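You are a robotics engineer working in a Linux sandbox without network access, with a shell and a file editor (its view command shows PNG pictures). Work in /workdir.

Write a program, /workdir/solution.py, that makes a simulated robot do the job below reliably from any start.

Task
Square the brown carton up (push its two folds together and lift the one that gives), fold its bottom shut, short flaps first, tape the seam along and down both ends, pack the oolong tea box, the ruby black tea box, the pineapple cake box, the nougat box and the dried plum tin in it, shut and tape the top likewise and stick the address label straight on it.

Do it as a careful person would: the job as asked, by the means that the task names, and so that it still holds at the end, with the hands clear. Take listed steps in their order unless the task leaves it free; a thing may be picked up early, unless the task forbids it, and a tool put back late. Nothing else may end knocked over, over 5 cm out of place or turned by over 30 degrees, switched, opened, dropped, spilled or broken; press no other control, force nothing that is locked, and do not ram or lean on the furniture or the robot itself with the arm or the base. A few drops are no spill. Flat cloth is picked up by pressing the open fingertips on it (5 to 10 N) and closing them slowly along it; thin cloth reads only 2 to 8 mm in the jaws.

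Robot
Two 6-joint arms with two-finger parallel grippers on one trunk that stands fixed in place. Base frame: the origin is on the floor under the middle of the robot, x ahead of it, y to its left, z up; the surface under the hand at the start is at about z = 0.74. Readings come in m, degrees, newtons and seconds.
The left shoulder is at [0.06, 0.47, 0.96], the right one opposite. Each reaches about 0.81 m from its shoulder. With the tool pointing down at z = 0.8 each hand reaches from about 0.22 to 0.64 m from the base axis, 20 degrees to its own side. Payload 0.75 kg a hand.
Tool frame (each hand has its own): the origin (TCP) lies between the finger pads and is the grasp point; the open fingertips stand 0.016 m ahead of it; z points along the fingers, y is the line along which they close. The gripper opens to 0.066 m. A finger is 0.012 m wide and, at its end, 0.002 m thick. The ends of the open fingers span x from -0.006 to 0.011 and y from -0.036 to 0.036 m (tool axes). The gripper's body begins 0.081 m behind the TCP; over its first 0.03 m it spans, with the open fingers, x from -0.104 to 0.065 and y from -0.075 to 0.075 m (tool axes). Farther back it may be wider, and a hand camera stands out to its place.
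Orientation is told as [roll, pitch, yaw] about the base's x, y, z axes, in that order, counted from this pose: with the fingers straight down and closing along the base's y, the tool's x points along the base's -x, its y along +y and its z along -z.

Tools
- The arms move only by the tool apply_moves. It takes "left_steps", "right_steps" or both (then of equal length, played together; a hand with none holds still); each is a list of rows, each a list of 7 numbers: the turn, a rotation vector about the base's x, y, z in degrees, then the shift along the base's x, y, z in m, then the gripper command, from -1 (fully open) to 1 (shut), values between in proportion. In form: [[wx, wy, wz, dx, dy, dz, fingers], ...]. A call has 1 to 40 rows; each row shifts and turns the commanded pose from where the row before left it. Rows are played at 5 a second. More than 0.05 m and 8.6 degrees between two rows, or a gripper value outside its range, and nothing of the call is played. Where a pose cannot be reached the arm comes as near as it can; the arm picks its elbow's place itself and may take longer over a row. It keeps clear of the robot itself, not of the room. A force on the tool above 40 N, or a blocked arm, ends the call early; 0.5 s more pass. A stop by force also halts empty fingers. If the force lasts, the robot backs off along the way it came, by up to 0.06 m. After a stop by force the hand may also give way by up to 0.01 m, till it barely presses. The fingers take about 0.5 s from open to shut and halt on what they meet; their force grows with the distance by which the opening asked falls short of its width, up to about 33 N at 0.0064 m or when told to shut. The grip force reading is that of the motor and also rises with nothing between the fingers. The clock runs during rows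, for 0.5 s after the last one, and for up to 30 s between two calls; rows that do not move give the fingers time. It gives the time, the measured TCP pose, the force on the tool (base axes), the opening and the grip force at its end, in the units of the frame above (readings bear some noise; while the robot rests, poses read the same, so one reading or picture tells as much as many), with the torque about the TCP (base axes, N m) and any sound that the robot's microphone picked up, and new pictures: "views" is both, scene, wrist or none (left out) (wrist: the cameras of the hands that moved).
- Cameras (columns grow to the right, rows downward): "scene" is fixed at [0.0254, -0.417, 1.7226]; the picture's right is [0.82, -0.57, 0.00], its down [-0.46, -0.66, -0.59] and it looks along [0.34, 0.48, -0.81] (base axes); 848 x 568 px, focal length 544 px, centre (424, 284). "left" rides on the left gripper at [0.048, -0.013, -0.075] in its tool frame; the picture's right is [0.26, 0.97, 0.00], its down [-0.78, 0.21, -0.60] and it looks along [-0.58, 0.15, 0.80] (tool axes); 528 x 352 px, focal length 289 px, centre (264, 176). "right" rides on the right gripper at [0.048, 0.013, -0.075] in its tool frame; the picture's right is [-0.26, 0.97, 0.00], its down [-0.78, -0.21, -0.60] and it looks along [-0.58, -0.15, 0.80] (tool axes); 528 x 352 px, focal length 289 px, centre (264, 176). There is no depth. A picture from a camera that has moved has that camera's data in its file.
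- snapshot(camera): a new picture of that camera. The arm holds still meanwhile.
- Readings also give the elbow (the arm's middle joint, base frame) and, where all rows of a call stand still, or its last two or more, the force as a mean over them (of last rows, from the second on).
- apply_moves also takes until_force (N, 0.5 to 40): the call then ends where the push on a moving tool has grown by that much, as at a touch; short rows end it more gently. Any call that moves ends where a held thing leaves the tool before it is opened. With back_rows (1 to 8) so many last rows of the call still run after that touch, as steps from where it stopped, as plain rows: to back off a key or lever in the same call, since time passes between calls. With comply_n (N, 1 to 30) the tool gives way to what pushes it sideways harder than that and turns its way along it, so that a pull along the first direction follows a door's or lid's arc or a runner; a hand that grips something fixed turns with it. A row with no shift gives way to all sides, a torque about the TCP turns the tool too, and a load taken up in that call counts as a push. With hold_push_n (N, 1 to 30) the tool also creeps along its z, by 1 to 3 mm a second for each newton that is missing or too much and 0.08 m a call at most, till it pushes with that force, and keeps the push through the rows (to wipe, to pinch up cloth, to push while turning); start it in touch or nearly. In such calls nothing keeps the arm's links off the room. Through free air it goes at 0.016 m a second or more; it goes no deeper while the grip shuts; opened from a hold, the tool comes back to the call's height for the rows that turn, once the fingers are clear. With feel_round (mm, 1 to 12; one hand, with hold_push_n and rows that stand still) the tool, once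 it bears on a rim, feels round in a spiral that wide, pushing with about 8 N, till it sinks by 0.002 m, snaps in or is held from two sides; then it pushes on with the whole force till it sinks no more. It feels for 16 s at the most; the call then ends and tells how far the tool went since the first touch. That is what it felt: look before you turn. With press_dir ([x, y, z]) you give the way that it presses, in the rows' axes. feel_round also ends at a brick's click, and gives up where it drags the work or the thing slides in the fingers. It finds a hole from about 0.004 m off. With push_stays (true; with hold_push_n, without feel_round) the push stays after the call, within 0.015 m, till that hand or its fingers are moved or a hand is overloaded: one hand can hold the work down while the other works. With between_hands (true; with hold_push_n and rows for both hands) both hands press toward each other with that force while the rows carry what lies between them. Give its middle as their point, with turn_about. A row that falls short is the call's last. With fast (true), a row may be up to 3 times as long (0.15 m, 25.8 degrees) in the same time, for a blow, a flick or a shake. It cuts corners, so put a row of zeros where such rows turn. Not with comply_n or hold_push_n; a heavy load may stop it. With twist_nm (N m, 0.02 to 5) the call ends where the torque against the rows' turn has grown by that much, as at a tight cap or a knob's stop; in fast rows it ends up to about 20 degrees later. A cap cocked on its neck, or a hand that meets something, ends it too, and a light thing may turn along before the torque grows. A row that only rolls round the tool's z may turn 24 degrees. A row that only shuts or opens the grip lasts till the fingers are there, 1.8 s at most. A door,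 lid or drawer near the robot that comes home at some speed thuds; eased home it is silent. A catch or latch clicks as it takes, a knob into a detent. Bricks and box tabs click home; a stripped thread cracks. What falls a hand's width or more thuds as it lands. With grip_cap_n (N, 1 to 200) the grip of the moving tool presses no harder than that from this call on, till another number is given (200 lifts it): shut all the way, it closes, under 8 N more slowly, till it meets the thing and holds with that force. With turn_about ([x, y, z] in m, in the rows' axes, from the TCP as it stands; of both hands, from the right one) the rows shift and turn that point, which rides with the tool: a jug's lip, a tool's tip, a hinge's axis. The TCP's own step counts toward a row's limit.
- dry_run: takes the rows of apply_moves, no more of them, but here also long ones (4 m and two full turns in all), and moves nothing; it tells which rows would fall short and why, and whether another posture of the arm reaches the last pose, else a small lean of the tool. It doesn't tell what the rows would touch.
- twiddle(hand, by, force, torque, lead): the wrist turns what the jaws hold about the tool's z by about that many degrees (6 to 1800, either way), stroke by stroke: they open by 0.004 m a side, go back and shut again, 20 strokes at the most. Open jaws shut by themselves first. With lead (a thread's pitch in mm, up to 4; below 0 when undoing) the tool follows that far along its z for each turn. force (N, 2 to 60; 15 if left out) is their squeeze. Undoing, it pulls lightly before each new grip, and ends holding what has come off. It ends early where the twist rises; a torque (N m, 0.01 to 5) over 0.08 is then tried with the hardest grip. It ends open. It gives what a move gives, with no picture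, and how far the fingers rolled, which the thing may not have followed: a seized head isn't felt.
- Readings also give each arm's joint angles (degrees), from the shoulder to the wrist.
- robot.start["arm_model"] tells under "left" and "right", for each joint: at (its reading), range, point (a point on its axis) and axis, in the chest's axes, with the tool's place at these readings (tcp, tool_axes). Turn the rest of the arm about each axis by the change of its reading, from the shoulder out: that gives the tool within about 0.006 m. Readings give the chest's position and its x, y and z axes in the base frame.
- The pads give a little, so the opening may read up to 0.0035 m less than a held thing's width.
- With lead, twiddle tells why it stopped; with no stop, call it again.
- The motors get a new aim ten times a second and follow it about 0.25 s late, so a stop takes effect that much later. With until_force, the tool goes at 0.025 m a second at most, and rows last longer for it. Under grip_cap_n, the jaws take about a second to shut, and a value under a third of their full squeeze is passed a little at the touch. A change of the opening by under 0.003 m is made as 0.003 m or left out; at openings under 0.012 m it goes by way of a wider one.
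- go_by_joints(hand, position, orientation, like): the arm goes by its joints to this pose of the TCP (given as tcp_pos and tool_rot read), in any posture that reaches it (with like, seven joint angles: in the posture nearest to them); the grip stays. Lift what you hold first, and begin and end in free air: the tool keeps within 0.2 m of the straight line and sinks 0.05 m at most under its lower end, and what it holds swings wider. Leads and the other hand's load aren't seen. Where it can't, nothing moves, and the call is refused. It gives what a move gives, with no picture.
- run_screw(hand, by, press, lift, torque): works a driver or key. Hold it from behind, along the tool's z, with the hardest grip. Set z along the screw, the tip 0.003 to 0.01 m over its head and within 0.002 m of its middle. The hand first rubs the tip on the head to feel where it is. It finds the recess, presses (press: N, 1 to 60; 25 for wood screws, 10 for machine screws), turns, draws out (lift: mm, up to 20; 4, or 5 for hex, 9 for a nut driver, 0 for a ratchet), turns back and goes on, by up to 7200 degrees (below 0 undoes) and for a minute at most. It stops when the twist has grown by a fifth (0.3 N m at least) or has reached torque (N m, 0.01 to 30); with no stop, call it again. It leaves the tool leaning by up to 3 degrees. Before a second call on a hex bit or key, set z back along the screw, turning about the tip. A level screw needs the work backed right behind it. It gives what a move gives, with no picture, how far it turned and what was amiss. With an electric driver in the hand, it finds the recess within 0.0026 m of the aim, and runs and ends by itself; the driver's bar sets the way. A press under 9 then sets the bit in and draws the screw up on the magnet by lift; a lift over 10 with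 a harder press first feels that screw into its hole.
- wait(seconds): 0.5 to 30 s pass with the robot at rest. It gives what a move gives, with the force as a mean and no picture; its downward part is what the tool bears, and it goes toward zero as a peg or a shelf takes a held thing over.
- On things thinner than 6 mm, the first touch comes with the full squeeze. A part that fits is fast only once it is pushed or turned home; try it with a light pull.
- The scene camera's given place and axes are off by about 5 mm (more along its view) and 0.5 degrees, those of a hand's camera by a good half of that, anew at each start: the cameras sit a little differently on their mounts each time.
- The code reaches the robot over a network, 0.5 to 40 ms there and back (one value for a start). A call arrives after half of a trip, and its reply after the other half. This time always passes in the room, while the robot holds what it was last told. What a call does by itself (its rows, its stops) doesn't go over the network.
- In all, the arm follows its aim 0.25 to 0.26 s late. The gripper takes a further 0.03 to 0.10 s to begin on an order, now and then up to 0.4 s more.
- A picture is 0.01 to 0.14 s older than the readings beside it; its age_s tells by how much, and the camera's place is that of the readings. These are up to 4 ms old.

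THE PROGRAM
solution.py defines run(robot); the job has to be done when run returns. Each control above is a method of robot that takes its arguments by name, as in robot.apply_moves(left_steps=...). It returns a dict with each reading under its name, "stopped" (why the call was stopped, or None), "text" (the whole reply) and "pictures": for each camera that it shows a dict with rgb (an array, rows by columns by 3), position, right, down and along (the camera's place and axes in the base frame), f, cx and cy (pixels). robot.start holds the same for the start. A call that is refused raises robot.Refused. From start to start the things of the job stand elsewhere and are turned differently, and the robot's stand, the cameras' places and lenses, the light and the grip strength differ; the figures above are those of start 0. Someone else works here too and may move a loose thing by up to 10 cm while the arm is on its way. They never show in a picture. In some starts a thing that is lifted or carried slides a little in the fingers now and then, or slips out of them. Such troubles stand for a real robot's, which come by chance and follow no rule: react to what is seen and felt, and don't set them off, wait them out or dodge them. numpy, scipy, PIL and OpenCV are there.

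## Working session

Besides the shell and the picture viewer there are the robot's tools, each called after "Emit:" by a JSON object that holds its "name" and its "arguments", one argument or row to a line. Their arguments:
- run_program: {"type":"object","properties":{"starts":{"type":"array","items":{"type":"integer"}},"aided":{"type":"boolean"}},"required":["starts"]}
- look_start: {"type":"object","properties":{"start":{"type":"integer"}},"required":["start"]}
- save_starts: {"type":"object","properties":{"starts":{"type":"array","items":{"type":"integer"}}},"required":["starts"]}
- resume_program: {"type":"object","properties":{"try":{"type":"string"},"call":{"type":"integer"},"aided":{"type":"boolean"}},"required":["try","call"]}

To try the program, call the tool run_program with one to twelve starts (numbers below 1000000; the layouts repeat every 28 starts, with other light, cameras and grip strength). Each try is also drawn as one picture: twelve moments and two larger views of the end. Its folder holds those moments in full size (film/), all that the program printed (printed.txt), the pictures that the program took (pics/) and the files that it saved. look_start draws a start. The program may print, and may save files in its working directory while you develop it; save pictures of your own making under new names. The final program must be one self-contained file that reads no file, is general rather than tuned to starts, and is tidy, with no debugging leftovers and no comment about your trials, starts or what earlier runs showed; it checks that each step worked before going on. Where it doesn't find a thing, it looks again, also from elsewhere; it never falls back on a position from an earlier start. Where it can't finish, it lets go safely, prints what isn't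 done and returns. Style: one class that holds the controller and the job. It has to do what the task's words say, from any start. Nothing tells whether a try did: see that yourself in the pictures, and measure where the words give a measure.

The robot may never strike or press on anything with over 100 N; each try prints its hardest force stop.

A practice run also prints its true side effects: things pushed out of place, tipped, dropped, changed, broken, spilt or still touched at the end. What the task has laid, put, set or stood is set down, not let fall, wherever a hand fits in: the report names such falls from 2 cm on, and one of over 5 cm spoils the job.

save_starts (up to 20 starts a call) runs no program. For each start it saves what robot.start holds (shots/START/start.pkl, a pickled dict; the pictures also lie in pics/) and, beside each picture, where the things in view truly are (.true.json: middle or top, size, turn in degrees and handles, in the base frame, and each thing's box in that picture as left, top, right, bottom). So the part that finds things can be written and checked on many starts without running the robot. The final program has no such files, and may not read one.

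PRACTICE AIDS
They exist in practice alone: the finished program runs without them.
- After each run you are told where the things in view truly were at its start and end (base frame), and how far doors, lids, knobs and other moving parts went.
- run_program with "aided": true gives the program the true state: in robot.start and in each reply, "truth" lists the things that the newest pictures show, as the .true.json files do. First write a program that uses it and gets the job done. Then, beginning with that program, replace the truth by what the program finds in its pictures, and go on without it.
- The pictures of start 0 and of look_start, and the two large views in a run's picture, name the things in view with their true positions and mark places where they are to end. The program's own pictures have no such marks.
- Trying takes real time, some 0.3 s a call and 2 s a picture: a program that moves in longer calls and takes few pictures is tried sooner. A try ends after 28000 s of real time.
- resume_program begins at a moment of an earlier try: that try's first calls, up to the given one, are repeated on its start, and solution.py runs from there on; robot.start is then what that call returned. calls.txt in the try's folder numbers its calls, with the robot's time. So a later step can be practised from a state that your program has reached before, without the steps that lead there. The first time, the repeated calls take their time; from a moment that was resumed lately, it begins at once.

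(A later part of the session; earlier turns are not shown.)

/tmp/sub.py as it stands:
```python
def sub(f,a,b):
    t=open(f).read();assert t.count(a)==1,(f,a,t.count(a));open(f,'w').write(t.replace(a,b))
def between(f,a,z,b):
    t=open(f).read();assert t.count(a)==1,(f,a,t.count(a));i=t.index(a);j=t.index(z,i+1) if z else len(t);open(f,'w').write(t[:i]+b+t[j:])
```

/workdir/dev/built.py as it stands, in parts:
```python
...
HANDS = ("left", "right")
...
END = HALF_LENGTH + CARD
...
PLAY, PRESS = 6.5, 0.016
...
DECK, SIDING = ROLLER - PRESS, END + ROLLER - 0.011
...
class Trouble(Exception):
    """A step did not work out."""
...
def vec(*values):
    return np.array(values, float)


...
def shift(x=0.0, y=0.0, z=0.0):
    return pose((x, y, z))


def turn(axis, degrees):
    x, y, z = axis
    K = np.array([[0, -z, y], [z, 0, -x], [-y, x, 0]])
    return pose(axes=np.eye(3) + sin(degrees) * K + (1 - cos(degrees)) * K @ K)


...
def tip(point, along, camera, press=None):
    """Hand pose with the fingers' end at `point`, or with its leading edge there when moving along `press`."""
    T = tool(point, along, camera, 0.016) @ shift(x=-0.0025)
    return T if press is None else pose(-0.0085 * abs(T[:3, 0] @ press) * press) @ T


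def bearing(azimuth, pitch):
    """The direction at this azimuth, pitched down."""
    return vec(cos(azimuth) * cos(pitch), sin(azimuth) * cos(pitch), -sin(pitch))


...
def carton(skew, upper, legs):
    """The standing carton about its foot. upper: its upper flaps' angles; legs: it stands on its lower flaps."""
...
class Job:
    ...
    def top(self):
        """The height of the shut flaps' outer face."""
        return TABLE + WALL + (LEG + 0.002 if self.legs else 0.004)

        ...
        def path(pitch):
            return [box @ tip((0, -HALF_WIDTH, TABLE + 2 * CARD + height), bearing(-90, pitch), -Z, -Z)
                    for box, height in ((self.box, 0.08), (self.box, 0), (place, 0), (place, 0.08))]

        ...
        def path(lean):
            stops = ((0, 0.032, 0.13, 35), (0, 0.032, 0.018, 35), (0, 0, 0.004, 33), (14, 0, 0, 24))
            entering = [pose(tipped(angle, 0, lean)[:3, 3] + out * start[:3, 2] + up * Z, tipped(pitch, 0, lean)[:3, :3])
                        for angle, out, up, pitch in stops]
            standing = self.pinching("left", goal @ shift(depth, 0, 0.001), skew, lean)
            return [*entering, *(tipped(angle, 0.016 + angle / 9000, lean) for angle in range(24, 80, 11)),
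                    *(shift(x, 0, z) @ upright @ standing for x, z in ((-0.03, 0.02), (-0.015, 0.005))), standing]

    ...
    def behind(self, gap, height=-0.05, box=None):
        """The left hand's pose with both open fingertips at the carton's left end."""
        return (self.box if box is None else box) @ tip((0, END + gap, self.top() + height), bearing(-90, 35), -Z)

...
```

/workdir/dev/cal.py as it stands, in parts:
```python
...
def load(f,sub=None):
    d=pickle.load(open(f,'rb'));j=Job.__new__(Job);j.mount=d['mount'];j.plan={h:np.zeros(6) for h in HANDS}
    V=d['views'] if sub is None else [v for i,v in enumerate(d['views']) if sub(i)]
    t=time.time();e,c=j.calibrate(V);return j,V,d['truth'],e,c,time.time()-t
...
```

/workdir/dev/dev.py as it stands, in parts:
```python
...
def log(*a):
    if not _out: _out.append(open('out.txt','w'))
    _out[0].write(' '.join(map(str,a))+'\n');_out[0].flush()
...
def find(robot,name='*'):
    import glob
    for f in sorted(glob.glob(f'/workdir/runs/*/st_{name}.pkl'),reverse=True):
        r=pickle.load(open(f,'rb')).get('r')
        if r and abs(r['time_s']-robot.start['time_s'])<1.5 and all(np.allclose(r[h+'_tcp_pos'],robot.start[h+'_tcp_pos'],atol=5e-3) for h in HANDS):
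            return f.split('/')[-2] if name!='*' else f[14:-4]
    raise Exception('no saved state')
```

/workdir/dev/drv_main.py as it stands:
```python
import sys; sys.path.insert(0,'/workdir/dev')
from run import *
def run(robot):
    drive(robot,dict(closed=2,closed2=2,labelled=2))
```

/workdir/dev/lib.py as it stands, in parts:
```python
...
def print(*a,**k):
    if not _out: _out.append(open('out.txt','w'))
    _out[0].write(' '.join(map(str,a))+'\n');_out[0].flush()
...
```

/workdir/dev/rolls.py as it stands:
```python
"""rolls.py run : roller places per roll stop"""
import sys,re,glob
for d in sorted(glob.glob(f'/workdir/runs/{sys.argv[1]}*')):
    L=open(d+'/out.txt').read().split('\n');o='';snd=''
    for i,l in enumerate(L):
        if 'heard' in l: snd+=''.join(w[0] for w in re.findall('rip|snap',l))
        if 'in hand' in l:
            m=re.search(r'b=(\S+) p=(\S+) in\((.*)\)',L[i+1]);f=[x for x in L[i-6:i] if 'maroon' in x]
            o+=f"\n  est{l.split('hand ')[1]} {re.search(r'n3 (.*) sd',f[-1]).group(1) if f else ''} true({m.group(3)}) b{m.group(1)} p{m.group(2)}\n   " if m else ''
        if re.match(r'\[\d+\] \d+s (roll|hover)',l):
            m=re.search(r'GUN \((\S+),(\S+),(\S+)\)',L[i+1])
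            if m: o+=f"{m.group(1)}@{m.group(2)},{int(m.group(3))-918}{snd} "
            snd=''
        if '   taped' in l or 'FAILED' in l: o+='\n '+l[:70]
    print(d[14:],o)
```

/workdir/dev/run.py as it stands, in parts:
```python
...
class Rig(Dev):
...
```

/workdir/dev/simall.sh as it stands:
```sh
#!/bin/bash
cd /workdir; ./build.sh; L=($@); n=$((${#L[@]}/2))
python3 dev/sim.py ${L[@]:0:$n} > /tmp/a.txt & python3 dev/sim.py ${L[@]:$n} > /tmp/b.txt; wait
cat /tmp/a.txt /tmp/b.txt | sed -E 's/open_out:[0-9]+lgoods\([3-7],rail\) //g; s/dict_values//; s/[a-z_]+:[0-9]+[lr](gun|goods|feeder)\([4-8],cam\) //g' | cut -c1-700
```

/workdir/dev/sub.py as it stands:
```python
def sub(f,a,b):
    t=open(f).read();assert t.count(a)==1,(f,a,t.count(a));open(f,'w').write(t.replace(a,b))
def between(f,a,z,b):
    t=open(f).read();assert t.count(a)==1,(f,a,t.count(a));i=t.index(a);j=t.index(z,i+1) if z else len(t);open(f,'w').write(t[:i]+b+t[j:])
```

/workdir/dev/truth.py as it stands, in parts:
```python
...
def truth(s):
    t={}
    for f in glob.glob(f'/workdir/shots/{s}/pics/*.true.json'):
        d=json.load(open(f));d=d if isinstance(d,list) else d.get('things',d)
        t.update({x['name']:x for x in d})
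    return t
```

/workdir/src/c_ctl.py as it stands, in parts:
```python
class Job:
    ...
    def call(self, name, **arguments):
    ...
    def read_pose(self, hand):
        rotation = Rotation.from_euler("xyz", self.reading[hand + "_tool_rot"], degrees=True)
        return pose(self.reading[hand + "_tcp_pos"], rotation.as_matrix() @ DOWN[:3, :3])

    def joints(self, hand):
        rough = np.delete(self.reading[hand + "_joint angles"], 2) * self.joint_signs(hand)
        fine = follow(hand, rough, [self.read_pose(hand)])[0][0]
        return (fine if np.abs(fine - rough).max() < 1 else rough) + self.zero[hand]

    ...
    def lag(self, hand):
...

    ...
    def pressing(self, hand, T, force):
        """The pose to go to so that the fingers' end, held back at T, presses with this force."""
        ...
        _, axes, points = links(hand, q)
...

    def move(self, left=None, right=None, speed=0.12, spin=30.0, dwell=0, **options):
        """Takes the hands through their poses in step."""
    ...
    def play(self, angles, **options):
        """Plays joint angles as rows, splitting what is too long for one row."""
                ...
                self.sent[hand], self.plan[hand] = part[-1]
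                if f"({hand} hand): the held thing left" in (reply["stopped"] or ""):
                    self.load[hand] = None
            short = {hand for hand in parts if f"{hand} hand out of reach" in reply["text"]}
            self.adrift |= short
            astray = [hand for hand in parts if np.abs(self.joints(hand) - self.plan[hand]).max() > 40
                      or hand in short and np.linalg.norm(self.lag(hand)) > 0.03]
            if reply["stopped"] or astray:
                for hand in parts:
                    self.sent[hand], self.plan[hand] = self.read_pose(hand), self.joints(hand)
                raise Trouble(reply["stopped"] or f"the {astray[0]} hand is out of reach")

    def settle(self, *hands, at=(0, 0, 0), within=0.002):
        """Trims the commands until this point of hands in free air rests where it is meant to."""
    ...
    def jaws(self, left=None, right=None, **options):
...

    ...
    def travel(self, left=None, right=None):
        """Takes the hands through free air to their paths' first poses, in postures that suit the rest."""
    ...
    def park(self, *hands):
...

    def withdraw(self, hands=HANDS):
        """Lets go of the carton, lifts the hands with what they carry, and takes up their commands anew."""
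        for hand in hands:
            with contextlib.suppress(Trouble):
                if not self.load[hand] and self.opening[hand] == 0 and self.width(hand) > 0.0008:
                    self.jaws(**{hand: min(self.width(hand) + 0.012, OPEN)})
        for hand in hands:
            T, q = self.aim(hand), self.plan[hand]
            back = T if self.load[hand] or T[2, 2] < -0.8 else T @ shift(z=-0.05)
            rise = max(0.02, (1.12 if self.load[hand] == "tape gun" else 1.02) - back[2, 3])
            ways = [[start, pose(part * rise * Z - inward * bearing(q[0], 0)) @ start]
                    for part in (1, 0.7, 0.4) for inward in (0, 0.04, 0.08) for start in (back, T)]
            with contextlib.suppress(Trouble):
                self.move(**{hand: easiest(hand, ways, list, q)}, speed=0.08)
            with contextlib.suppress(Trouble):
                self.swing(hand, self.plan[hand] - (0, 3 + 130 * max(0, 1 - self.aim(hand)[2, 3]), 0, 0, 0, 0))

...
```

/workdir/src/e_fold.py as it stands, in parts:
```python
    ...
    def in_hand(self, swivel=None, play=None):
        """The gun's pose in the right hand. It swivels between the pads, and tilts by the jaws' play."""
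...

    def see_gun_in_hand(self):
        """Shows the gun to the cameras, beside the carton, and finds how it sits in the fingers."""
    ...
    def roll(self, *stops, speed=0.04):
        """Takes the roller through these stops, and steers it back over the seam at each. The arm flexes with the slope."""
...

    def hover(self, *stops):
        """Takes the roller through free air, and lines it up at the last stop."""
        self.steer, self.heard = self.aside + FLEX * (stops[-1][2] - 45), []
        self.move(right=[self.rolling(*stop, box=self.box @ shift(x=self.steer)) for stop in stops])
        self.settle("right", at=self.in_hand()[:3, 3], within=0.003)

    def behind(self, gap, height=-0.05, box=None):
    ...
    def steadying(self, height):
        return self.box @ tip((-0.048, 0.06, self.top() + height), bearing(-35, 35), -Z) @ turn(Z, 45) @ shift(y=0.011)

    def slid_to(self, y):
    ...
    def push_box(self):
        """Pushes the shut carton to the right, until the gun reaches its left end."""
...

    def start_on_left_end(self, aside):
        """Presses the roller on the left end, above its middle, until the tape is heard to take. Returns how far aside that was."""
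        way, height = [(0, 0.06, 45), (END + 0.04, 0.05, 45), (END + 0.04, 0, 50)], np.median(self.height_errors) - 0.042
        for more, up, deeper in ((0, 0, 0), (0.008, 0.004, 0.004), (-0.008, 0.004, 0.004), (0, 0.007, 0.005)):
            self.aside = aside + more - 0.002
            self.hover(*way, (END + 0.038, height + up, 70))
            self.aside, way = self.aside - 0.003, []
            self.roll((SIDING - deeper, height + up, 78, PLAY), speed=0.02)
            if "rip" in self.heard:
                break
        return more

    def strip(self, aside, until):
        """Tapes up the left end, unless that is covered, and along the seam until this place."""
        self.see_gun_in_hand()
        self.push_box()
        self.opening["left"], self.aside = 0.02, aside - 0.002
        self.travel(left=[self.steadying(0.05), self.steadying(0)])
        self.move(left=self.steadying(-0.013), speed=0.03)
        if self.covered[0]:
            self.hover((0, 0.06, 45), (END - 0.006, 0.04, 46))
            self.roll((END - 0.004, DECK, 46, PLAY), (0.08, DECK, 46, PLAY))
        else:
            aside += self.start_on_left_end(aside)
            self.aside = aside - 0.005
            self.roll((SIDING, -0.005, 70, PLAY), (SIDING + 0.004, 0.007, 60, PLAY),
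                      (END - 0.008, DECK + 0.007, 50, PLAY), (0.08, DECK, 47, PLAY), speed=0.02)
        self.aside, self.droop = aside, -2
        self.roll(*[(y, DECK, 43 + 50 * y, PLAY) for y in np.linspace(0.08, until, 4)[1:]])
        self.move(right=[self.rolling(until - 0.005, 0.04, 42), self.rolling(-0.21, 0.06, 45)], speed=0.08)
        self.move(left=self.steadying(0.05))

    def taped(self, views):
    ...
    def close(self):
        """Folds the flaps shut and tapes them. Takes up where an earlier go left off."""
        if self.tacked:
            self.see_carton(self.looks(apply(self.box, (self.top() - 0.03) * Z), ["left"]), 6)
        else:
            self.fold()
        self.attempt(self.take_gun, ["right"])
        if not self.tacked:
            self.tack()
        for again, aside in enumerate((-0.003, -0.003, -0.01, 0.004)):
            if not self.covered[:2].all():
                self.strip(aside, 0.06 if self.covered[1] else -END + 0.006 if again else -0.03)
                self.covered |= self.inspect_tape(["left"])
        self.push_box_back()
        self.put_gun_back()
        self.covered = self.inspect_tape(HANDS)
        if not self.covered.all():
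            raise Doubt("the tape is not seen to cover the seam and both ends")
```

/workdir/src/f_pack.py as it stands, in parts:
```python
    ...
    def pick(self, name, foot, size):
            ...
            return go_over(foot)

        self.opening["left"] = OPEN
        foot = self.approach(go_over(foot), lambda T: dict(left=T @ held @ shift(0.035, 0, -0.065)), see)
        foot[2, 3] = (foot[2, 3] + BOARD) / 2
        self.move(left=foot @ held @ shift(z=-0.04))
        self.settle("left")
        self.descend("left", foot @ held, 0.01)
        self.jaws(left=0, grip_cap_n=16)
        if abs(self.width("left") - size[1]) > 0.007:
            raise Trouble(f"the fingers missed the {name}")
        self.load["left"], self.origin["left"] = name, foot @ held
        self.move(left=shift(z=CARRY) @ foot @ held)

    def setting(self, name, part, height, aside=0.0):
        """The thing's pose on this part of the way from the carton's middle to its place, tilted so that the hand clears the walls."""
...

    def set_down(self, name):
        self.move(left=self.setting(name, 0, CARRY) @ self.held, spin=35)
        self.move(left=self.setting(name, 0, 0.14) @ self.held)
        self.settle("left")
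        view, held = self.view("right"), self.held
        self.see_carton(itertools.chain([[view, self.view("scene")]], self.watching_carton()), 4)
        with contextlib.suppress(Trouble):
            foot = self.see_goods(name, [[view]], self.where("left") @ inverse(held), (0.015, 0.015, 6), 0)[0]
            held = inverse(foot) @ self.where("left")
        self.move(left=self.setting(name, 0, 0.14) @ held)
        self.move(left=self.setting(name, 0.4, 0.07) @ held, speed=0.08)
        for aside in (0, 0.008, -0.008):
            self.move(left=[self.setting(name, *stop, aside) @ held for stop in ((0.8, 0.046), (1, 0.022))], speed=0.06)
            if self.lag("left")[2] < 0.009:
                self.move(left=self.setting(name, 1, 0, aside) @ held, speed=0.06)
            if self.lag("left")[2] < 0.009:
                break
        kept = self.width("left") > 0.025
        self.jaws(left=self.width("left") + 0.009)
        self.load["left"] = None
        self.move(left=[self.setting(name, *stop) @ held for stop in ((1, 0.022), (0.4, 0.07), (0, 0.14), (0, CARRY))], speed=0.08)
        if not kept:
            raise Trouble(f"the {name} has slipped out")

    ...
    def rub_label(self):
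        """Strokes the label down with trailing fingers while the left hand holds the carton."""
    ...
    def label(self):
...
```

```bash
cd /workdir; grep -n "def gunsay" -A10 dev/dev.py | cut -c1-230; for r in 097_start35 097_start38 097_start52 097_start47 105_start125 106_start146; do echo $r; sed -n '/SAVED dried/,$p' runs/$r/out.txt | grep -E "   taped" | head -3; done; for r in 106_start146 106_start156 106_start153 105_start125 097_start52 097_start35; do python3 - $r <<'E'
import sys,re,pickle,glob
sys.path.insert(0,'/workdir/dev')
from built import *
d='/workdir/runs/'+sys.argv[1];o=''
for f in sorted(glob.glob(d+'/fit*.pkl')):
    p=pickle.load(open(f,'rb'))
    if p.get('by') in('see_carton',) or len(p['p'])==8:
        if min(p['p'][4:])>75 and 'brown carton' in p['truth']:
            t=p['truth']['brown carton'];up=t['centre'][2]<.8
            c=vec(*t['centre'])+.0768*(-1 if up else 1)*turn(Z,t['yaw']+90)[:3,0]
            s=f"{'T' if up else 'B'}({(p['p'][0]-c[0])*1000:.0f},{(p['p'][1]-c[1])*1000:.0f},{p['p'][2]-t['yaw']-90:.0f},f{p['p'][4]:.0f}) "
            if not o.endswith(s): o+=s
print(sys.argv[1],o[:330])
E
done
```

```text
76:    def gunsay(s):
77-        if FAKE or GUN not in s.fresh: return 'no gun'
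78-        G=s.gunpose();Gi=s.gin;B=getattr(s,'B',np.eye(4));t=s.truth['brown carton']
79-        if abs(t.get('tilt',90)-90)<5: B=turn(Z,wrap(t['yaw']+90,180));B=shift(*(vec(*t['centre'])+.0768*B[:3,0]*(1 if getattr(s,'legs',1) else -1))[:2],0)@B
80-        L=inverse(B)@G
81-        return f"GUN {I(L[:3,3]*1000)} phi={np.degrees(np.arctan2(-L[2,0],L[1,0])):.0f} bank={np.degrees(np.arcsin(L[2,2])):.0f} skew={np.degrees(np.arcsin(-L[1,2])):.0f} | b={np.degrees(np.arctan2(-Gi[0,0],Gi[2,0])):.0f} p={np
82-    def reach(s,h,goal,then=(),tag='reach'):
83-        qs,room=follow(h,s.plan[h],subdivide(s.aim(h),[goal,*then]))
84-        if room>5 and min(abs(q[4]) for q in qs[:len(subdivide(s.aim(h),[goal]))])>10: return s.go(tag,**{h:goal})
85-        q=max(postures(h,goal)[0],key=lambda q:follow(h,q,subdivide(goal,[goal,*then]))[1]);s.swing(h,q);s.st(tag+' by joints',[h])
86-def gunframe(p,phi):
097_start35
   taped ...#### ################........... .......
   taped ####### ########################### .......
   taped ####### ########################### #######
097_start38
   taped ####### .################.......... .......
   taped ####### .########################## .......
   taped ####### ########################### #######
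097_start52
   taped ..##### ################........... .......
   taped ####### ########################### .......
   taped ####### ########################### #######
097_start47
   taped ####### ########################### .......
   taped ####### ########################### #######
105_start125
   taped ....... ##########################. .......
   taped ###...# ########################### .......
   taped ###...# ########################### .......
106_start146
   taped ####### ########################### .......
   taped ####### ########################### #######
106_start146 B(-4,3,-0,f92) B(-2,2,0,f91) B(-2,2,-0,f91) B(-1,5,0,f87) B(-3,7,0,f86) B(-3,7,-0,f86) T(-4,4,0,f88) T(-2,1,0,f88) T(-2,3,-0,f87) T(-2,3,-0,f86) T(-4,4,-0,f85) T(-1,3,-0,f86) T(-5,5,-1,f86) T(-5,4,-1,f86) 
106_start156 B(1,6,-0,f92) B(3,-0,0,f92) B(2,0,0,f91) B(2,-0,0,f91) B(1,2,-0,f91) T(2,2,-0,f89) T(4,1,0,f86) T(4,1,0,f83) T(2,1,-0,f83) T(3,1,-0,f83) T(2,1,-0,f82) 
106_start153 B(6,2,-1,f81) B(6,2,-1,f89) B(6,-0,-0,f83) B(5,1,-1,f77) T(7,2,0,f85) T(4,-1,-1,f84) T(3,0,-1,f81) T(4,1,-1,f80) T(4,0,-1,f80) T(4,1,-2,f80) T(4,1,-1,f80) T(4,-0,-1,f80) T(62,101,-0,f80) T(61,99,0,f80) T(60,97,-1,f85) T(7,-0,-1,f80) T(6,-0,-1,f79) T(7,-0,-1,f80) 
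105_start125 B(6,4,-1,f84) B(5,-2,-0,f81) B(4,-3,-1,f81) B(6,1,-0,f79) T(7,4,-0,f84) T(5,0,-1,f83) T(4,1,-1,f83) T(3,0,-1,f81) T(5,1,-1,f80) T(4,1,-1,f80) T(3,1,-1,f80) T(4,1,-1,f79) T(3,1,-1,f80) T(5,-0,-0,f78) T(5,-0,-1,f77) T(6,-1,-0,f79) T(4,-0,-0,f79) T(4,-0,-0,f80) T(4,-0,0,f80) T(3,-1,-0,f80) T(4,-0,-0,f80) T(3,-1,-0,f80) T(5,1,-0,f78
097_start52 B(1,5,0,f84) B(1,5,0,f87) B(3,3,1,f85) B(2,3,0,f84) B(2,2,0,f84) B(1,5,0,f80) T(2,4,1,f86) T(3,4,0,f85) T(2,4,1,f84) T(3,5,1,f83) T(2,5,1,f81) T(2,4,1,f81) T(1,4,1,f81) 
097_start35 B(1,1,-0,f86) B(-1,-3,0,f84) B(-1,-2,-0,f82) B(-1,-1,-0,f82) B(0,0,-1,f83) T(1,1,-0,f85) T(-0,-2,-1,f86) T(-0,-2,-1,f85) T(-1,-2,-1,f86) T(-1,-2,-1,f85) T(1,-2,0,f82) T(0,-1,-0,f81) T(1,-0,-1,f80) 
```

```bash
cd /workdir; python3 dev/rolls.py 106_start146 | cut -c1-330; python3 dev/rolls.py 106_start156 | cut -c1-330;  python3 dev/rolls.py 105_start125 | cut -c1-300 | head -22
```

```text
106_start146 
  est(77,-32,232) (-20,0,-19,0,-5) q0.42 true(75,-37,232) b-20 p-0.9
   
  est(119,-31,214) (-31,0,-19,0,-8) q0.54 true(119,-35,212) b-31 p-0.3
   -8@-8,28 0@3,12r -3@-17,13r -1@-67,11rr -5@-154,-32rr -5@-150,-28 -8@-129,-28 2@-124,-37r 1@-123,-13 1@-125,-35 2@-125,-58r 2@-129,-51s 2@-138,-40 
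  est(108,-54,216) (-29,-6,-15,-2,-6) q0.46 true(109,-60,214) b-29 p-6.6
   -2@155,-40 -6@127,-34r -6@125,-7rr 5@121,6 2@108,11r -2@88,12r -4@53,12r -1@16,13r -1@-21,11r 
    taped ####### ########################### .......-6@-150,-29s -3@-124,-29 -2@-124,-38r 1@-122,-18r 0@-125,-42r 3@-124,-62r -2@-132,-57 -1@-136,-46s 
    taped ####### ########################### #######
  est(76,-31,232) (-19,0,-18,1,-5) q0.38 true(72,-36,234) b-18 p-0.6
   
  est(122,-31,209) (-32,0,-17,0,-6) q0.51 true(122,-36,210) b-32 p-0.8
   -6@-6,-43 -1@8,-62r -1@-14,-63r -2@-60,-61rr -8@-157,-117rr -6@-149,-110 -8@-130,-111 -7@-124,-112r -14@-123,-93r -12@-124,-113r -14@-123,-136rsr -16@-130,-128rs -25@-142,-119 
  est(114,-54,206) (-30,-5,-15,-1,-5) q0.50 true(115,-61,210) b-31 p-7.0
   1@155,-119 3@126,-117r 12@127,-89rr 15@126,-77 13@123,-69r 17@97,-62 11@63,-61r 11@25,-62r 12@-12,-61r 
    taped ####### ########################### .......5@-140,-103s 7@-125,-101 9@-127,-111r 6@-125,-94 12@-127,-112 10@-126,-135rsr -1@-140,-138r -2@-139,-121 
    taped ####### ########################### #######
106_start156 
  est(107,-32,216) (-28,0,-17,0,-5) q0.59 true(109,-38,219) b-27 p-0.3
   -3@-4,19 2@6,12r 0@-17,12r 2@-62,12rr 4@-155,-34rr 0@-148,-34 -2@-131,-36 1@-127,-40r -1@-125,-18r 0@-127,-40 -2@-128,-65 -3@-132,-52s -1@-138,-44 
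  est(99,-54,217) (-26,-5,-18,-2,-5) q0.49 true(104,-63,217) b-26 p-6.4
   -2@150,-41 -6@124,-44r -1@125,-12rr 6@123,1 2@117,6r 4@92,12 0@56,12r -1@20,13r 0@-17,12r 
    taped ####### ########################### .......-5@-152,-31s -6@-126,-35 -3@-127,-43r -3@-125,-25 -3@-127,-47 -3@-127,-68 -5@-143,-67 -11@-140,-53 
    taped ####### ########################### #######
  est(108,-33,216) (-27,0,-17,0,-3) q0.54 true(111,-39,218) b-27 p-0.6
   
  est(119,-32,210) (-30,0,-17,0,-3) q0.53 true(124,-41,211) b-31 p-1.0
   -6@-9,-52s 2@8,-62r 0@-19,-63r 2@-61,-62rr 0@-156,-108rr -8@-147,-106 -4@-132,-107 -1@-127,-114r -13@-126,-98r -9@-127,-115r -10@-125,-138sr -16@-127,-138 -16@-138,-118 
  est(111,-53,211) (-28,-5,-18,-2,-2) q0.46 true(114,-61,212) b-28 p-5.9
   6@151,-116s -1@125,-115r 8@124,-86rr 13@122,-71 9@115,-67r 11@91,-63 7@54,-62r 5@19,-61r 5@-18,-62r 
    taped ####### ########################### .#.....-3@-146,-102s -3@-128,-108 5@-127,-116r -5@-126,-104r 2@-127,-120r 2@-127,-143sr -12@-128,-146 -2@-139,-123 
    taped ####### ########################### #######
105_start125 
  est(133,-36,202) (-36,0,-17,2,-10) q0.55 true(139,-37,208) b-36 p-1.2
   1@1,17 6@22,12r 3@-5,12r 3@-56,11r -1@-157,-47rrr 0@-149,-41 0@-127,-39 4@-124,-45r 4@-123,-26 2@-123,-49 3@-123,-72 9@-133,-56 0@-133,-48s 
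  est(131,-60,198) (-36,-6,-18,1,-10) q0.63 true(134,-63,205) b-36 p-7.4
   1@159,-49 -2@127,-54 1@128,-22r 5@129,-10 0@127,-6r 2@108,13r 4@69,13r 1@29,12r 2@-9,11r 
    taped ####### ########################### .......-18@-151,-37s -1@-125,-38 -1@-123,-44r -2@-124,-38 -2@-123,-56 -1@-123,-81 1@-130,-77 -3@-134,-60 
    taped ####### ########################### #######
  est(143,-36,193) (-39,0,-16,2,-10) q0.56 true(148,-38,199) b-39 p-1.3
   2@1,-57s 10@19,-62r 6@-8,-62r 5@-56,-63rr 5@-156,-117rrr 4@-147,-109 5@-129,-108 1@-122,-114r -16@-124,-103r -14@-124,-120 -13@-123,-143 -19@-127,-139s -18@-148,-129 
  est(156,-71,176) (-42,-9,-19,0,-2) q0.44 true(147,-74,189) b-41 p-10.9
   20@163,-117 15@127,-125 23@127,-95 24@127,-83 22@128,-78 19@108,-62 12@69,-62r 12@31,-62r 13@-8,-63r 
    taped ....... ##########################. .......
  est(150,-40,195) (-39,-1,-22,2,-6) q0.58 true(162,-39,194) b-41 p-1.4
   -3@160,-126s -4@128,-126 9@128,-94 10@126,-83 6@128,-77r 4@107,-62r 0@98,-62 -1@94,-62 1@86,-63r 
    taped ###...# ########################### .......
  est(144,-40,204) (-36,-1,-26,2,-6) q0.55 true(153,-39,205) b-38 p-1.4
   -10@158,-127s -10@128,-126 2@129,-94 2@127,-83 0@127,-79r -1@108,-62r -3@100,-62 -3@95,-62 -1@87,-62r 
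    taped ###...# ########################### .......
  est(134,-41,214) (-33,-2,-29,2,-6) q0.57 true(144,-40,216) b-35 p-1.6
   2@158,-126s 4@128,-126 13@128,-93 14@126,-82 13@128,-78r 20@103,-61 15@95,-62 12@89,-62r 11@83,-62 
    taped ###...# ########################### .......-3@-147,-108s 0@-125,-109 5@-125,-118r 2@-126,-108r 7@-125,-126r 8@-126,-151r -5@-131,-149 -6@-136,-126s 
    taped ###...# ########################### #######
```

```bash
cd /workdir; python3 - <<'E'
import sys;sys.path.insert(0,'dev')
from sub import *
f='src/c_ctl.py'
sub(f,'''                for hand in parts:
                    self.sent[hand], self.plan[hand] = self.read_pose(hand), self.joints(hand)
''','''                self.sent.update({hand: self.read_pose(hand) for hand in (HANDS if reply["stopped"] else parts)})
                self.plan.update({hand: self.joints(hand) for hand in parts})
''')
sub(f,'''        """Lets go of the carton, lifts the hands with what they carry, and takes up their commands anew."""
        for hand in hands:
            with contextlib.suppress(Trouble):
                if not self.load''','''        """Lets go of the carton, lifts the hands with what they carry, and takes up their commands anew.
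        A stop slackens both arms, so a hand that stays is told again where to press."""
        for hand in HANDS:
            with contextlib.suppress(Trouble):
                if hand not in hands:
                    self.play({hand: [self.plan[hand]]})
                elif not self.load''')
f='src/e_fold.py'
sub(f,'''        return self.box @ tip((-0.048, 0.06, self.top() + height), bearing(-35, 35), -Z) @ turn(Z, 45) @ shift(y=0.011)
''','''        """The left hand's pose with its shut fingers on the front flap, beside the gun's way."""
        return self.box @ tip((-0.056, 0.06, self.top() + height), bearing(-22, 35), -Z) @ turn(Z, 25)
''')
between(f,'    def start_on_left_end(self, aside):','        self.aside, self.droop = aside, -2','''    def start_on_left_end(self, aside):
        """Presses the roller on the left end, above its middle, until the tape is heard to take.
        Returns how far aside, and how far from the carton's middle, it was then aimed."""
        way, height = [(0, 0.06, 45), (END + 0.04, 0.05, 45), (END + 0.04, 0, 50)], np.median(self.height_errors) - 0.042
        for more, up in ((0, 0), (-0.009, 0.004), (0.009, 0.004)):
            self.aside = aside + more - 0.002
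            self.hover(*way, (END + 0.038, height + up, 70))
            self.aside, way = self.aside - 0.003 * (not self.legs), []
            for siding in SIDING - vec(0.001, 0.006, 0.011):
                self.roll((siding, height + up, 78, PLAY), speed=0.02)
                if "rip" in self.heard:
                    return aside + more, siding
            if self.lag("right")[1] < 0.005:
                break
        raise Trouble("the tape does not take on the carton's end")

    def strip(self, aside, until):
        """Tapes up the left end, unless that is covered, and along the seam until this place."""
        self.see_gun_in_hand()
        self.push_box()
        self.opening["left"], self.aside = 0, aside - 0.002
        self.travel(left=[self.steadying(0.05), self.steadying(0)])
        self.move(left=self.steadying(-0.012), speed=0.03)
        if self.covered[0]:
            self.hover((0, 0.06, 45), (END - 0.006, 0.04, 46))
            self.roll((END - 0.004, DECK, 46, PLAY), (0.08, DECK, 46, PLAY))
        else:
            aside, siding = self.start_on_left_end(aside)
            self.aside = aside - 0.005
            self.roll((siding, -0.005, 70, PLAY), (siding + 0.004, 0.007, 60, PLAY),
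                      (END - 0.008, DECK + 0.007, 50, PLAY), (0.08, DECK, 47, PLAY), speed=0.02)
''')
sub(f,'''        for again, aside in enumerate((-0.003, -0.003, -0.01, 0.004)):
''','''        for again, aside in enumerate(vec(0, 0, -0.007, 0.007) - (0.003 if self.legs else 0.009)):
''')
sub(f,'''        self.settle("right", at=self.in_hand()[:3, 3], within=0.003)
''','''        if np.linalg.norm(self.lag("right")) > 0.024:
            raise Trouble("the tape gun ran into something")
        self.settle("right", at=self.in_hand()[:3, 3], within=0.003)
''')
f='src/f_pack.py'
sub(f,'self.jaws(left=0, grip_cap_n=16)','self.jaws(left=0, grip_cap_n=12)')
sub(f,'self.move(left=self.setting(name, 1, 0, aside) @ held, speed=0.06)','self.move(left=self.setting(name, 1, 0.004, aside) @ held, speed=0.05)')
E
./build.sh; grep -h "hover r" runs/097*/out.txt runs/10[2-6]*/out.txt | grep -oE " e\([0-9,-]+\)" | tr -d 'e() ' | awk -F, '{print int(sqrt($1*$1+$2*$2+$3*$3)/3)*3}' | sort -n | uniq -c | tr '\n' ';'; echo
grep -hB1 "set_down l.* w5[3-9]\|set_down l.* w6" runs/10[3-6]*/out.txt | grep "set_down.* w[45]" | grep -oE "l:\([0-9-]+,[0-9-]+,7[0-9]+\) e\([0-9,-]+\)" | sed -E 's/.*,([0-9-]+)\)$/\1/' | sort -n | uniq -c | tr '\n' ';'
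cat > solution.py <<'E'
import sys; sys.path.insert(0,'/workdir/dev')
from run import *
def run(robot):
    b=Rig(robot,find(robot));b.verbose=2
    b.opening.update(left=0)
    def at(x,y,h): return b.label_place@tip((x,y,h),bearing(180,70),-Z,-Z)
    b.park('right')
    b.travel(left=[at(0,0,.06),at(0,0,0)])
    for F in (6,12,18,25):
        for x in (0.0,-0.03,0.03):
            b.move(left=at(x,0,.025));b.move(left=b.pressing('left',at(x,0,0),-F*Z),speed=.04,dwell=2);b.move(left=at(x,0,.03))
            b.call('snapshot',camera='scene');log('DAB',F,x,b.truth.get('address label'))
E
```

```text
     47 0;     45 3;     31 6;     18 9;      6 12;      5 15;      2 18;      1 27;      1 36;      1 60;      1 66;
      3 0;      2 1;      3 2;      4 3;      1 4;      1 5;      2 6;      2 7;      3 9;      1 11;      1 14;
```

Emit:
{"name": "resume_program", "arguments": {
  "try": "106_start156",
  "call": 771,
  "aided": true
}}

```text
start 156: the program crashed; ended at 1066 s after 0 calls; force stops 0; side effects: none; picture: runs/107_start156/film.png
truly, at the start (base frame, m): brown carton middle [0.42, 0.205, 0.742], turned -90.0 degrees; oolong tea box middle [0.534, 0.521, 0.766], turned -93.0 degrees; brown carton inside top [0.375, 0.205, 0.818], turned -90.0 degrees; ruby black tea box middle [0.53, 0.427, 0.766], turned -93.0 degrees; pineapple cake box middle [0.421, 0.527, 0.764], turned -93.0 degrees; nougat box middle [0.417, 0.433, 0.764], turned -93.0 degrees; dried plum tin middle [0.322, 0.484, 0.766], turned -93.0 degrees; address label middle [0.361, -0.33, 0.815], turned -103.0 degrees; brown carton back bottom flap middle [0.331, 0.055, 0.751], turned to 0.0 degrees (shut 90.0, open 0.0); brown carton right bottom flap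 middle [0.335, 0.02, 0.744], turned to -0.0 degrees (shut 90.0, open 0.0); brown carton back wall middle [0.42, 0.055, 0.751], turned to 178.0 degrees (shut 90.0, open 0.0); brown carton right wall middle [0.42, 0.02, 0.744], turned to 2.0 degrees (shut 90.0, open 0.0); brown carton front bottom flap middle [0.331, 0.205, 0.742], turned to 0.0 degrees (shut 90.0, open 0.0); red tape gun middle [0.423, -0.159, 0.769], turned 2.0 degrees; brown carton right top flap middle [0.505, 0.02, 0.744], turned to -0.0 degrees (shut 90.0, open 0.0); brown carton back top flap middle [0.509, 0.055, 0.751], turned to 0.0 degrees (shut 90.0, open 0.0)
truly, at the end (base frame, m): brown carton middle [0.443, 0.062, 0.792], turned -89.0 degrees; oolong tea box middle [0.406, 0.009, 0.766], turned -177.0 degrees; ruby black tea box middle [0.414, 0.127, 0.766], turned 1.0 degrees; pineapple cake box middle [0.326, -0.008, 0.764], turned 178.0 degrees; nougat box middle [0.328, 0.064, 0.76], turned -177.0 degrees; dried plum tin middle [0.331, 0.136, 0.766], turned 67.0 degrees; address label middle [0.346, 0.062, 0.845], turned 0.0 degrees; brown carton right top flap middle [0.369, -0.011, 0.839], turned to 90.0 degrees (shut 90.0, open 0.0); brown carton left top flap middle [0.364, 0.137, 0.839], turned to 90.0 degrees (shut 90.0, open 0.0); brown carton back top flap middle [0.328, 0.065, 0.843], turned to 90.3 degrees (shut 90.0, open 0.0); brown carton right wall middle [0.368, -0.049, 0.792], turned to 91.7 degrees (shut 90.0, open 0.0); brown carton front top flap middle [0.405, 0.061, 0.843], turned to 90.1 degrees (shut 90.0, open 0.0); brown carton left wall middle [0.364, 0.175, 0.792], turned to 91.7 degrees (shut 90.0, open 0.0); red tape gun middle [0.41, -0.153, 0.769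], turned 7.0 degrees; brown carton back wall middle [0.29, 0.064, 0.792], turned to 88.3 degrees (shut 90.0, open 0.0); label feeder middle [0.387, -0.336, 0.777], turned -103.0 degrees
truly, parts that move: brown carton back bottom flap turns from 90 (shut) to 0 (open) degrees: 0 at the start, -8.4 to 90.3 on the way, 90 at the end; brown carton right bottom flap turns from 90 (shut) to 0 (open) degrees: -0 at the start, -3.5 to 133.4 on the way, 89.7 at the end; brown carton back wall turns from 90 (shut) to 0 (open) degrees: 178 at the start, 45 to 178 on the way, 88.3 at the end; brown carton right wall turns from 90 (shut) to 0 (open) degrees: 2 at the start, 2 to 135 on the way, 91.7 at the end; brown carton front bottom flap turns from 90 (shut) to 0 (open) degrees: 0 at the start, -2.1 to 90.3 on the way, 90 at the end; brown carton right top flap turns from 90 (shut) to 0 (open) degrees: -0 at the start, -99 to 133.3 on the way, 90 at the end; brown carton back top flap turns from 90 (shut) to 0 (open) degrees: 0 at the start, -100.9 to 90.3 on the way, 90.3 at the end; brown carton left bottom flap turns from 90 (shut) to 0 (open) degrees: 0 at the start, -5.5 to 133.9 on the way, 89.7 at the end
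Traceback (most recent call last):
  File "solution.py", line 4, in run
    b=Rig(robot,find(robot));b.verbose=2
                ~~~~^^^^^^^
  File "/workdir/dev/dev.py", line 105, in find
    r=pickle.load(open(f,'rb')).get('r')
      ~~~~~~~~~~~^^^^^^^^^^^^^^
EOFError: Ran out of input
```

```bash
cd /workdir; df -h /workdir /tmp | cat; find runs -name 'st_*' -size 0 | head; sed -n 95,112p dev/dev.py
```

```text
Filesystem      Size  Used Avail Use% Mounted on
/dev/vda        252G   26G   56G  32% /
/dev/vda        252G   26G   56G  32% /
runs/100_start53/st_ready.pkl
    import glob
    if robot.start['time_s']<1:
        b=Dev(robot);views=b.survey();pickle.dump(dict(views=views,mount=b.mount,truth=b.truth),open('survey.pkl','wb'));b.save('surveyed')
    else:
        d=find(robot,'surveyed');b=Dev(robot,d+'/st_surveyed');views=pickle.load(open(f'/workdir/runs/{d}/survey.pkl','rb'))['views']
    if not FAKE: b.calibrate(views)
    return b
def find(robot,name='*'):
    import glob
    for f in sorted(glob.glob(f'/workdir/runs/*/st_{name}.pkl'),reverse=True):
        r=pickle.load(open(f,'rb')).get('r')
        if r and abs(r['time_s']-robot.start['time_s'])<1.5 and all(np.allclose(r[h+'_tcp_pos'],robot.start[h+'_tcp_pos'],atol=5e-3) for h in HANDS):
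            return f.split('/')[-2] if name!='*' else f[14:-4]
    raise Exception('no saved state')
```

```bash
cd /workdir; rm runs/100_start53/st_ready.pkl; python3 - <<'E'
import sys;sys.path.insert(0,'dev')
from sub import *
f='src/f_pack.py'
between(f,'    def rub_label(self):','    def label(self):','''    def rub_label(self):
        """Presses the label flat and strokes it down with trailing fingers, while the left hand holds the carton."""
        def at(x, height):
            return self.label_place @ tip((x, 0, height), bearing(0, 50), -Z)

        stroke = [at(0.047, 0.025), at(0.047, -0.005), at(-0.056, -0.005), at(-0.056, 0.025)]
        self.opening.update(left=OPEN, right=0.028)
        self.travel([self.behind(-0.012, 0.05), self.behind(-0.02, 0)], [at(-0.056, 0.1), *stroke])
        self.move(left=self.behind(-0.02, -0.009), speed=0.04)
        for x in (0.028, 0.004, -0.028):
            self.move(right=[at(x, 0.025), self.pressing("right", at(x, 0.005), -19 * Z)], speed=0.05, dwell=2)
            self.move(right=at(x, 0.025))
        for self.opening["right"] in (0.056, 0.028, 0):
            self.move(right=stroke, speed=0.06)
        self.move(self.behind(0, 0.07), at(-0.056, 0.1))

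''')
E
cp dev/drv_main.py solution.py; timeout 300 dev/simall.sh 2 13 4 6 16 24 9 26 | sed -E 's/quarter_turn:[0-9]+rgun\([-0-9]+,[a-z]+\) //g'
```

```text
2 (470,155) ([28, 40]) 0 929s 416 calls (66,31,124,-163,48,82) [] 7 swings 
13 (420,155) ([33, 40]) -32 935s 416 calls (47,35,118,-48,-55,-60) stand_up:1079lP(6,(297,69,849)) [] 8 swings 
4 (470,5) ([44, 40]) -24 923s 416 calls (47,31,127,-36,-55,-69) [] 8 swings 
6 (470,5) ([44, 40]) 0 923s 416 calls (61,29,129,11,-50,-95) go_over:1541l(2,(-19,50,48,-3,109,173)) pick:1552l(2,(-19,55,52,-3,100,173)) pick:1554l(2,(-19,46,71,-3,90,173)) pick:1556l(1,(-19,46,72,-3,88,174)) pick:1557l(1,(-20,47,78,-3,82,174)) pick:1561l(1,(-20,44,78,-3,85,174)) [] 8 swings 
16 (420,205) ([33, 40]) 0 936s 420 calls (65,33,119,-162,45,81) see_lying_carton:910r(4,(49,36,35,6,101,-49)) stand_up:1079lP(6,(297,119,849)) push_box_back:1376rGF(-11,(354,-236,805)) tape_right_end:1336rGF(-10,(354,-232,806)) [] 7 swings 
24 (420,155) ([33, 40]) 24 930s 415 calls (74,37,112,-120,54,54) stand_up:1079lP(6,(297,69,849)) push_box_back:1376rGF(18,(354,-236,805)) take_label:1661rP(0,(293,-371,826)) take_label:1663rP(5,(299,-378,821)) take_label:1664rP(5,(299,-378,826)) stick_label:1698rP(3,(302,-31,871)) [] 6 swings 
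9 (520,155) ([52, 40]) 0 933s 417 calls (61,32,120,12,-45,-96) see_lying_carton:910r(3,(39,36,34,6,102,-49)) inspect_tape:1431l(4,(-60,26,35,0,103,15)) [] 10 swings 
26 (470,205) ([52, 40]) 0 931s 417 calls (65,33,119,-162,45,81) [] 9 swings 
```

Emit:
{"name": "run_program", "arguments": {
  "starts": [168,169,171,173,175,176,178,180,183,186,190,194],
  "aided": true
}}

```text
start 168: the program ran to its end; ended at 1094 s after 791 calls; force stops 4, the hardest at 47 N; side effects: parcel label is still touched; parcel back top is still touched; picture: runs/108_start168/film.png
truly, at the start (base frame, m): brown carton middle [0.47, 0.155, 0.742], turned -90.0 degrees; oolong tea box middle [0.555, 0.452, 0.766], turned -92.0 degrees; brown carton inside top [0.425, 0.155, 0.818], turned -90.0 degrees; ruby black tea box middle [0.551, 0.358, 0.766], turned -92.0 degrees; pineapple cake box middle [0.442, 0.456, 0.764], turned -92.0 degrees; nougat box middle [0.438, 0.362, 0.764], turned -92.0 degrees; dried plum tin middle [0.343, 0.413, 0.766], turned -92.0 degrees; address label middle [0.419, -0.387, 0.815], turned -91.0 degrees; brown carton back bottom flap middle [0.381, 0.005, 0.751], turned to 0.0 degrees (shut 90.0, open 0.0); brown carton front bottom flap middle [0.381, 0.155, 0.742], turned to 0.0 degrees (shut 90.0, open 0.0); brown carton back wall middle [0.47, 0.005, 0.751], turned to 178.0 degrees (shut 90.0, open 0.0); white parts board middle [0.455, 0.409, 0.743], turned -92.0 degrees; brown carton left bottom flap middle [0.385, 0.19, 0.748], turned to 0.0 degrees (shut 90.0, open 0.0); brown carton right wall middle [0.47, -0.03, 0.744], turned to 2.0 degrees (shut 90.0, open 0.0); brown carton left wall middle [0.47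, 0.19, 0.748], turned to 2.0 degrees (shut 90.0, open 0.0); brown carton back top flap middle [0.559, 0.005, 0.751], turned to 0.0 degrees (shut 90.0, open 0.0)
truly, at the end (base frame, m): brown carton middle [0.44, 0.046, 0.792], turned -88.0 degrees; address label middle [0.34, 0.04, 0.849], turned 2.0 degrees; brown carton back top flap middle [0.324, 0.047, 0.843], turned to 90.3 degrees (shut 90.0, open 0.0); brown carton left top flap middle [0.359, 0.12, 0.839], turned to 90.0 degrees (shut 90.0, open 0.0); brown carton left wall middle [0.359, 0.158, 0.792], turned to 91.8 degrees (shut 90.0, open 0.0); brown carton front top flap middle [0.402, 0.045, 0.843], turned to 90.0 degrees (shut 90.0, open 0.0); brown carton back wall middle [0.286, 0.045, 0.792], turned to 88.2 degrees (shut 90.0, open 0.0); brown carton right top flap middle [0.367, -0.028, 0.839], turned to 90.0 degrees (shut 90.0, open 0.0); brown carton right wall middle [0.367, -0.066, 0.792], turned to 91.8 degrees (shut 90.0, open 0.0); white parts board middle [0.455, 0.409, 0.743], turned -92.0 degrees; red tape gun middle [0.479, -0.209, 0.769], turned 10.0 degrees
truly, parts that move: brown carton back bottom flap turns from 90 (shut) to 0 (open) degrees: 0 at the start, -8.2 to 90.2 on the way, 90 at the end; brown carton front bottom flap turns from 90 (shut) to 0 (open) degrees: 0 at the start, -0.2 to 90.3 on the way, 90 at the end; brown carton back wall turns from 90 (shut) to 0 (open) degrees: 178 at the start, 45 to 178 on the way, 88.2 at the end; brown carton left bottom flap turns from 90 (shut) to 0 (open) degrees: 0 at the start, -8.3 to 133.9 on the way, 89.7 at the end; brown carton right wall turns from 90 (shut) to 0 (open) degrees: 2 at the start, 2 to 135 on the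 way, 91.8 at the end; brown carton left wall turns from 90 (shut) to 0 (open) degrees: 2 at the start, 2 to 135 on the way, 91.8 at the end; brown carton back top flap turns from 90 (shut) to 0 (open) degrees: 0 at the start, -102.6 to 90.3 on the way, 90.3 at the end; brown carton right bottom flap turns from 90 (shut) to 0 (open) degrees: -0 at the start, -4.1 to 133.9 on the way, 89.7 at the end

start 169: the program ran to its end; ended at 1031 s after 843 calls; force stops 0; side effects: parcel gun is still touched; picture: runs/108_start169/film.png
truly, at the start (base frame, m): brown carton middle [0.423, 0.103, 0.742], turned -90.0 degrees; oolong tea box middle [0.517, 0.412, 0.766], turned -102.0 degrees; brown carton inside top [0.378, 0.103, 0.818], turned -90.0 degrees; ruby black tea box middle [0.498, 0.32, 0.766], turned -102.0 degrees; pineapple cake box middle [0.406, 0.435, 0.764], turned -102.0 degrees; nougat box middle [0.387, 0.343, 0.764], turned -102.0 degrees; dried plum tin middle [0.302, 0.408, 0.766], turned -102.0 degrees; address label middle [0.444, -0.442, 0.815], turned -74.0 degrees; brown carton back bottom flap middle [0.333, -0.047, 0.751], turned to 0.0 degrees (shut 90.0, open 0.0); white parts board middle [0.411, 0.386, 0.743], turned -102.0 degrees; brown carton right bottom flap middle [0.337, -0.082, 0.744], turned to -0.0 degrees (shut 90.0, open 0.0); brown carton front bottom flap middle [0.334, 0.103, 0.742], turned to 0.0 degrees (shut 90.0, open 0.0); brown carton left bottom flap middle [0.338, 0.138, 0.748], turned to 0.0 degrees (shut 90.0, open 0.0); brown carton back wall middle [0.422, -0.047, 0.751], turned to 178.0 degrees (shut 90.0, open 0.0); brown carton right wall middle [0.422, -0.083, 0.744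], turned to 2.0 degrees (shut 90.0, open 0.0); brown carton left wall middle [0.423, 0.138, 0.748], turned to 2.0 degrees (shut 90.0, open 0.0)
truly, at the end (base frame, m): brown carton middle [0.445, 0.039, 0.792], turned -89.0 degrees; address label middle [0.444, -0.442, 0.815], turned -74.0 degrees; red tape gun middle [0.396, -0.24, 1.032], turned 89.0 degrees; brown carton left top flap middle [0.365, 0.113, 0.839], turned to 89.9 degrees (shut 90.0, open 0.0); brown carton back top flap middle [0.33, 0.041, 0.843], turned to 90.2 degrees (shut 90.0, open 0.0); label feeder middle [0.469, -0.435, 0.777], turned -74.0 degrees; brown carton left wall middle [0.366, 0.151, 0.792], turned to 91.8 degrees (shut 90.0, open 0.0); brown carton front top flap middle [0.407, 0.038, 0.843], turned to 90.2 degrees (shut 90.0, open 0.0); brown carton back wall middle [0.291, 0.04, 0.792], turned to 88.2 degrees (shut 90.0, open 0.0); brown carton right top flap middle [0.371, -0.034, 0.839], turned to 89.9 degrees (shut 90.0, open 0.0); brown carton right wall middle [0.371, -0.073, 0.792], turned to 91.8 degrees (shut 90.0, open 0.0); white parts board middle [0.411, 0.386, 0.743], turned -102.0 degrees
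truly, parts that move: brown carton back bottom flap turns from 90 (shut) to 0 (open) degrees: 0 at the start, -7.3 to 90.3 on the way, 90 at the end; brown carton right bottom flap turns from 90 (shut) to 0 (open) degrees: -0 at the start, -8.8 to 133.5 on the way, 89.7 at the end; brown carton front bottom flap turns from 90 (shut) to 0 (open) degrees: 0 at the start, -1.5 to 90.3 on the way, 90 at the end; brown carton left bottom flap turns from 90 (shut) to 0 (open) degrees: 0 at the start, -2.1 to 134.1 on the way, 89.7 at the end; brown carton back wall turns from 90 (shut) to 0 (open) degrees: 178 at the start, 45 to 178 on the way, 88.2 at the end; brown carton right wall turns from 90 (shut) to 0 (open) degrees: 2 at the start, 2 to 135 on the way, 91.8 at the end; brown carton left wall turns from 90 (shut) to 0 (open) degrees: 2 at the start, 2 to 135 on the way, 91.8 at the end; brown carton right top flap turns from 90 (shut) to 0 (open) degrees: -0 at the start, -97.3 to 133.7 on the way, 89.9 at the end

start 171: the program ran to its end; ended at 1174 s after 861 calls; force stops 4, the hardest at 47 N; side effects: parcel label is still touched; parcel back top is still touched; picture: runs/108_start171/film.png
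truly, at the start (base frame, m): brown carton middle [0.473, 0.102, 0.742], turned -89.0 degrees; oolong tea box middle [0.566, 0.381, 0.766], turned -96.0 degrees; brown carton inside top [0.428, 0.101, 0.818], turned -89.0 degrees; ruby black tea box middle [0.555, 0.288, 0.766], turned -96.0 degrees; pineapple cake box middle [0.454, 0.394, 0.764], turned -96.0 degrees; nougat box middle [0.443, 0.301, 0.764], turned -96.0 degrees; dried plum tin middle [0.352, 0.358, 0.766], turned -96.0 degrees; address label middle [0.415, -0.431, 0.815], turned -102.0 degrees; brown carton back bottom flap middle [0.386, -0.05, 0.751], turned to 0.0 degrees (shut 90.0, open 0.0); white parts board middle [0.463, 0.346, 0.743], turned -96.0 degrees; brown carton front bottom flap middle [0.384, 0.1, 0.742], turned to 0.0 degrees (shut 90.0, open 0.0); brown carton back wall middle [0.475, -0.048, 0.751], turned to 178.0 degrees (shut 90.0, open 0.0); brown carton left bottom flap middle [0.387, 0.135, 0.748], turned to 0.0 degrees (shut 90.0, open 0.0); brown carton left wall middle [0.472, 0.137, 0.748], turned to 2.0 degrees (shut 90.0, open 0.0); brown carton back top flap middle [0.564, -0.047, 0.751], turned to 0.0 degrees (shut 90.0, open 0.0); red tape gun middle [0.453, -0.263, 0.769], turned 3.0 degrees
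truly, at the end (base frame, m): brown carton middle [0.435, 0.036, 0.792], turned -91.0 degrees; address label middle [0.333, 0.036, 0.845], turned 0.0 degrees; brown carton back top flap middle [0.319, 0.038, 0.843], turned to 90.3 degrees (shut 90.0, open 0.0); brown carton left top flap middle [0.358, 0.111, 0.839], turned to 90.0 degrees (shut 90.0, open 0.0); brown carton left wall middle [0.359, 0.149, 0.792], turned to 90.3 degrees (shut 90.0, open 0.0); brown carton front top flap middle [0.396, 0.036, 0.843], turned to 90.1 degrees (shut 90.0, open 0.0); brown carton back wall middle [0.281, 0.039, 0.792], turned to 89.7 degrees (shut 90.0, open 0.0); brown carton right top flap middle [0.357, -0.037, 0.839], turned to 90.0 degrees (shut 90.0, open 0.0); white parts board middle [0.463, 0.346, 0.743], turned -96.0 degrees; red tape gun middle [0.445, -0.251, 0.769], turned 10.0 degrees; leaflet middle [0.797, 0.025, 0.873], turned -97.0 degrees
truly, parts that move: brown carton back bottom flap turns from 90 (shut) to 0 (open) degrees: 0 at the start, -7.2 to 90.3 on the way, 90 at the end; brown carton front bottom flap turns from 90 (shut) to 0 (open) degrees: 0 at the start, -0.6 to 90.3 on the way, 90 at the end; brown carton back wall turns from 90 (shut) to 0 (open) degrees: 178 at the start, 45 to 178 on the way, 89.7 at the end; brown carton left bottom flap turns from 90 (shut) to 0 (open) degrees: 0 at the start, 0 to 134.4 on the way, 89.7 at the end; brown carton left wall turns from 90 (shut) to 0 (open) degrees: 2 at the start, 2 to 135 on the way, 90.3 at the end; brown carton back top flap turns from 90 (shut) to 0 (open) degrees: 0 at the start, -102.3 to 90.3 on the way, 90.3 at the end; brown carton right bottom flap turns from 90 (shut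) to 0 (open) degrees: -0 at the start, -3.8 to 131.2 on the way, 89.7 at the end; brown carton right wall turns from 90 (shut) to 0 (open) degrees: 2 at the start, 2 to 135 on the way, 90.3 at the end

start 173: the program ran to its end; ended at 1159 s after 862 calls; force stops 4, the hardest at 49 N; side effects: parcel back top is still touched; parcel front top is still touched; picture: runs/108_start173/film.png
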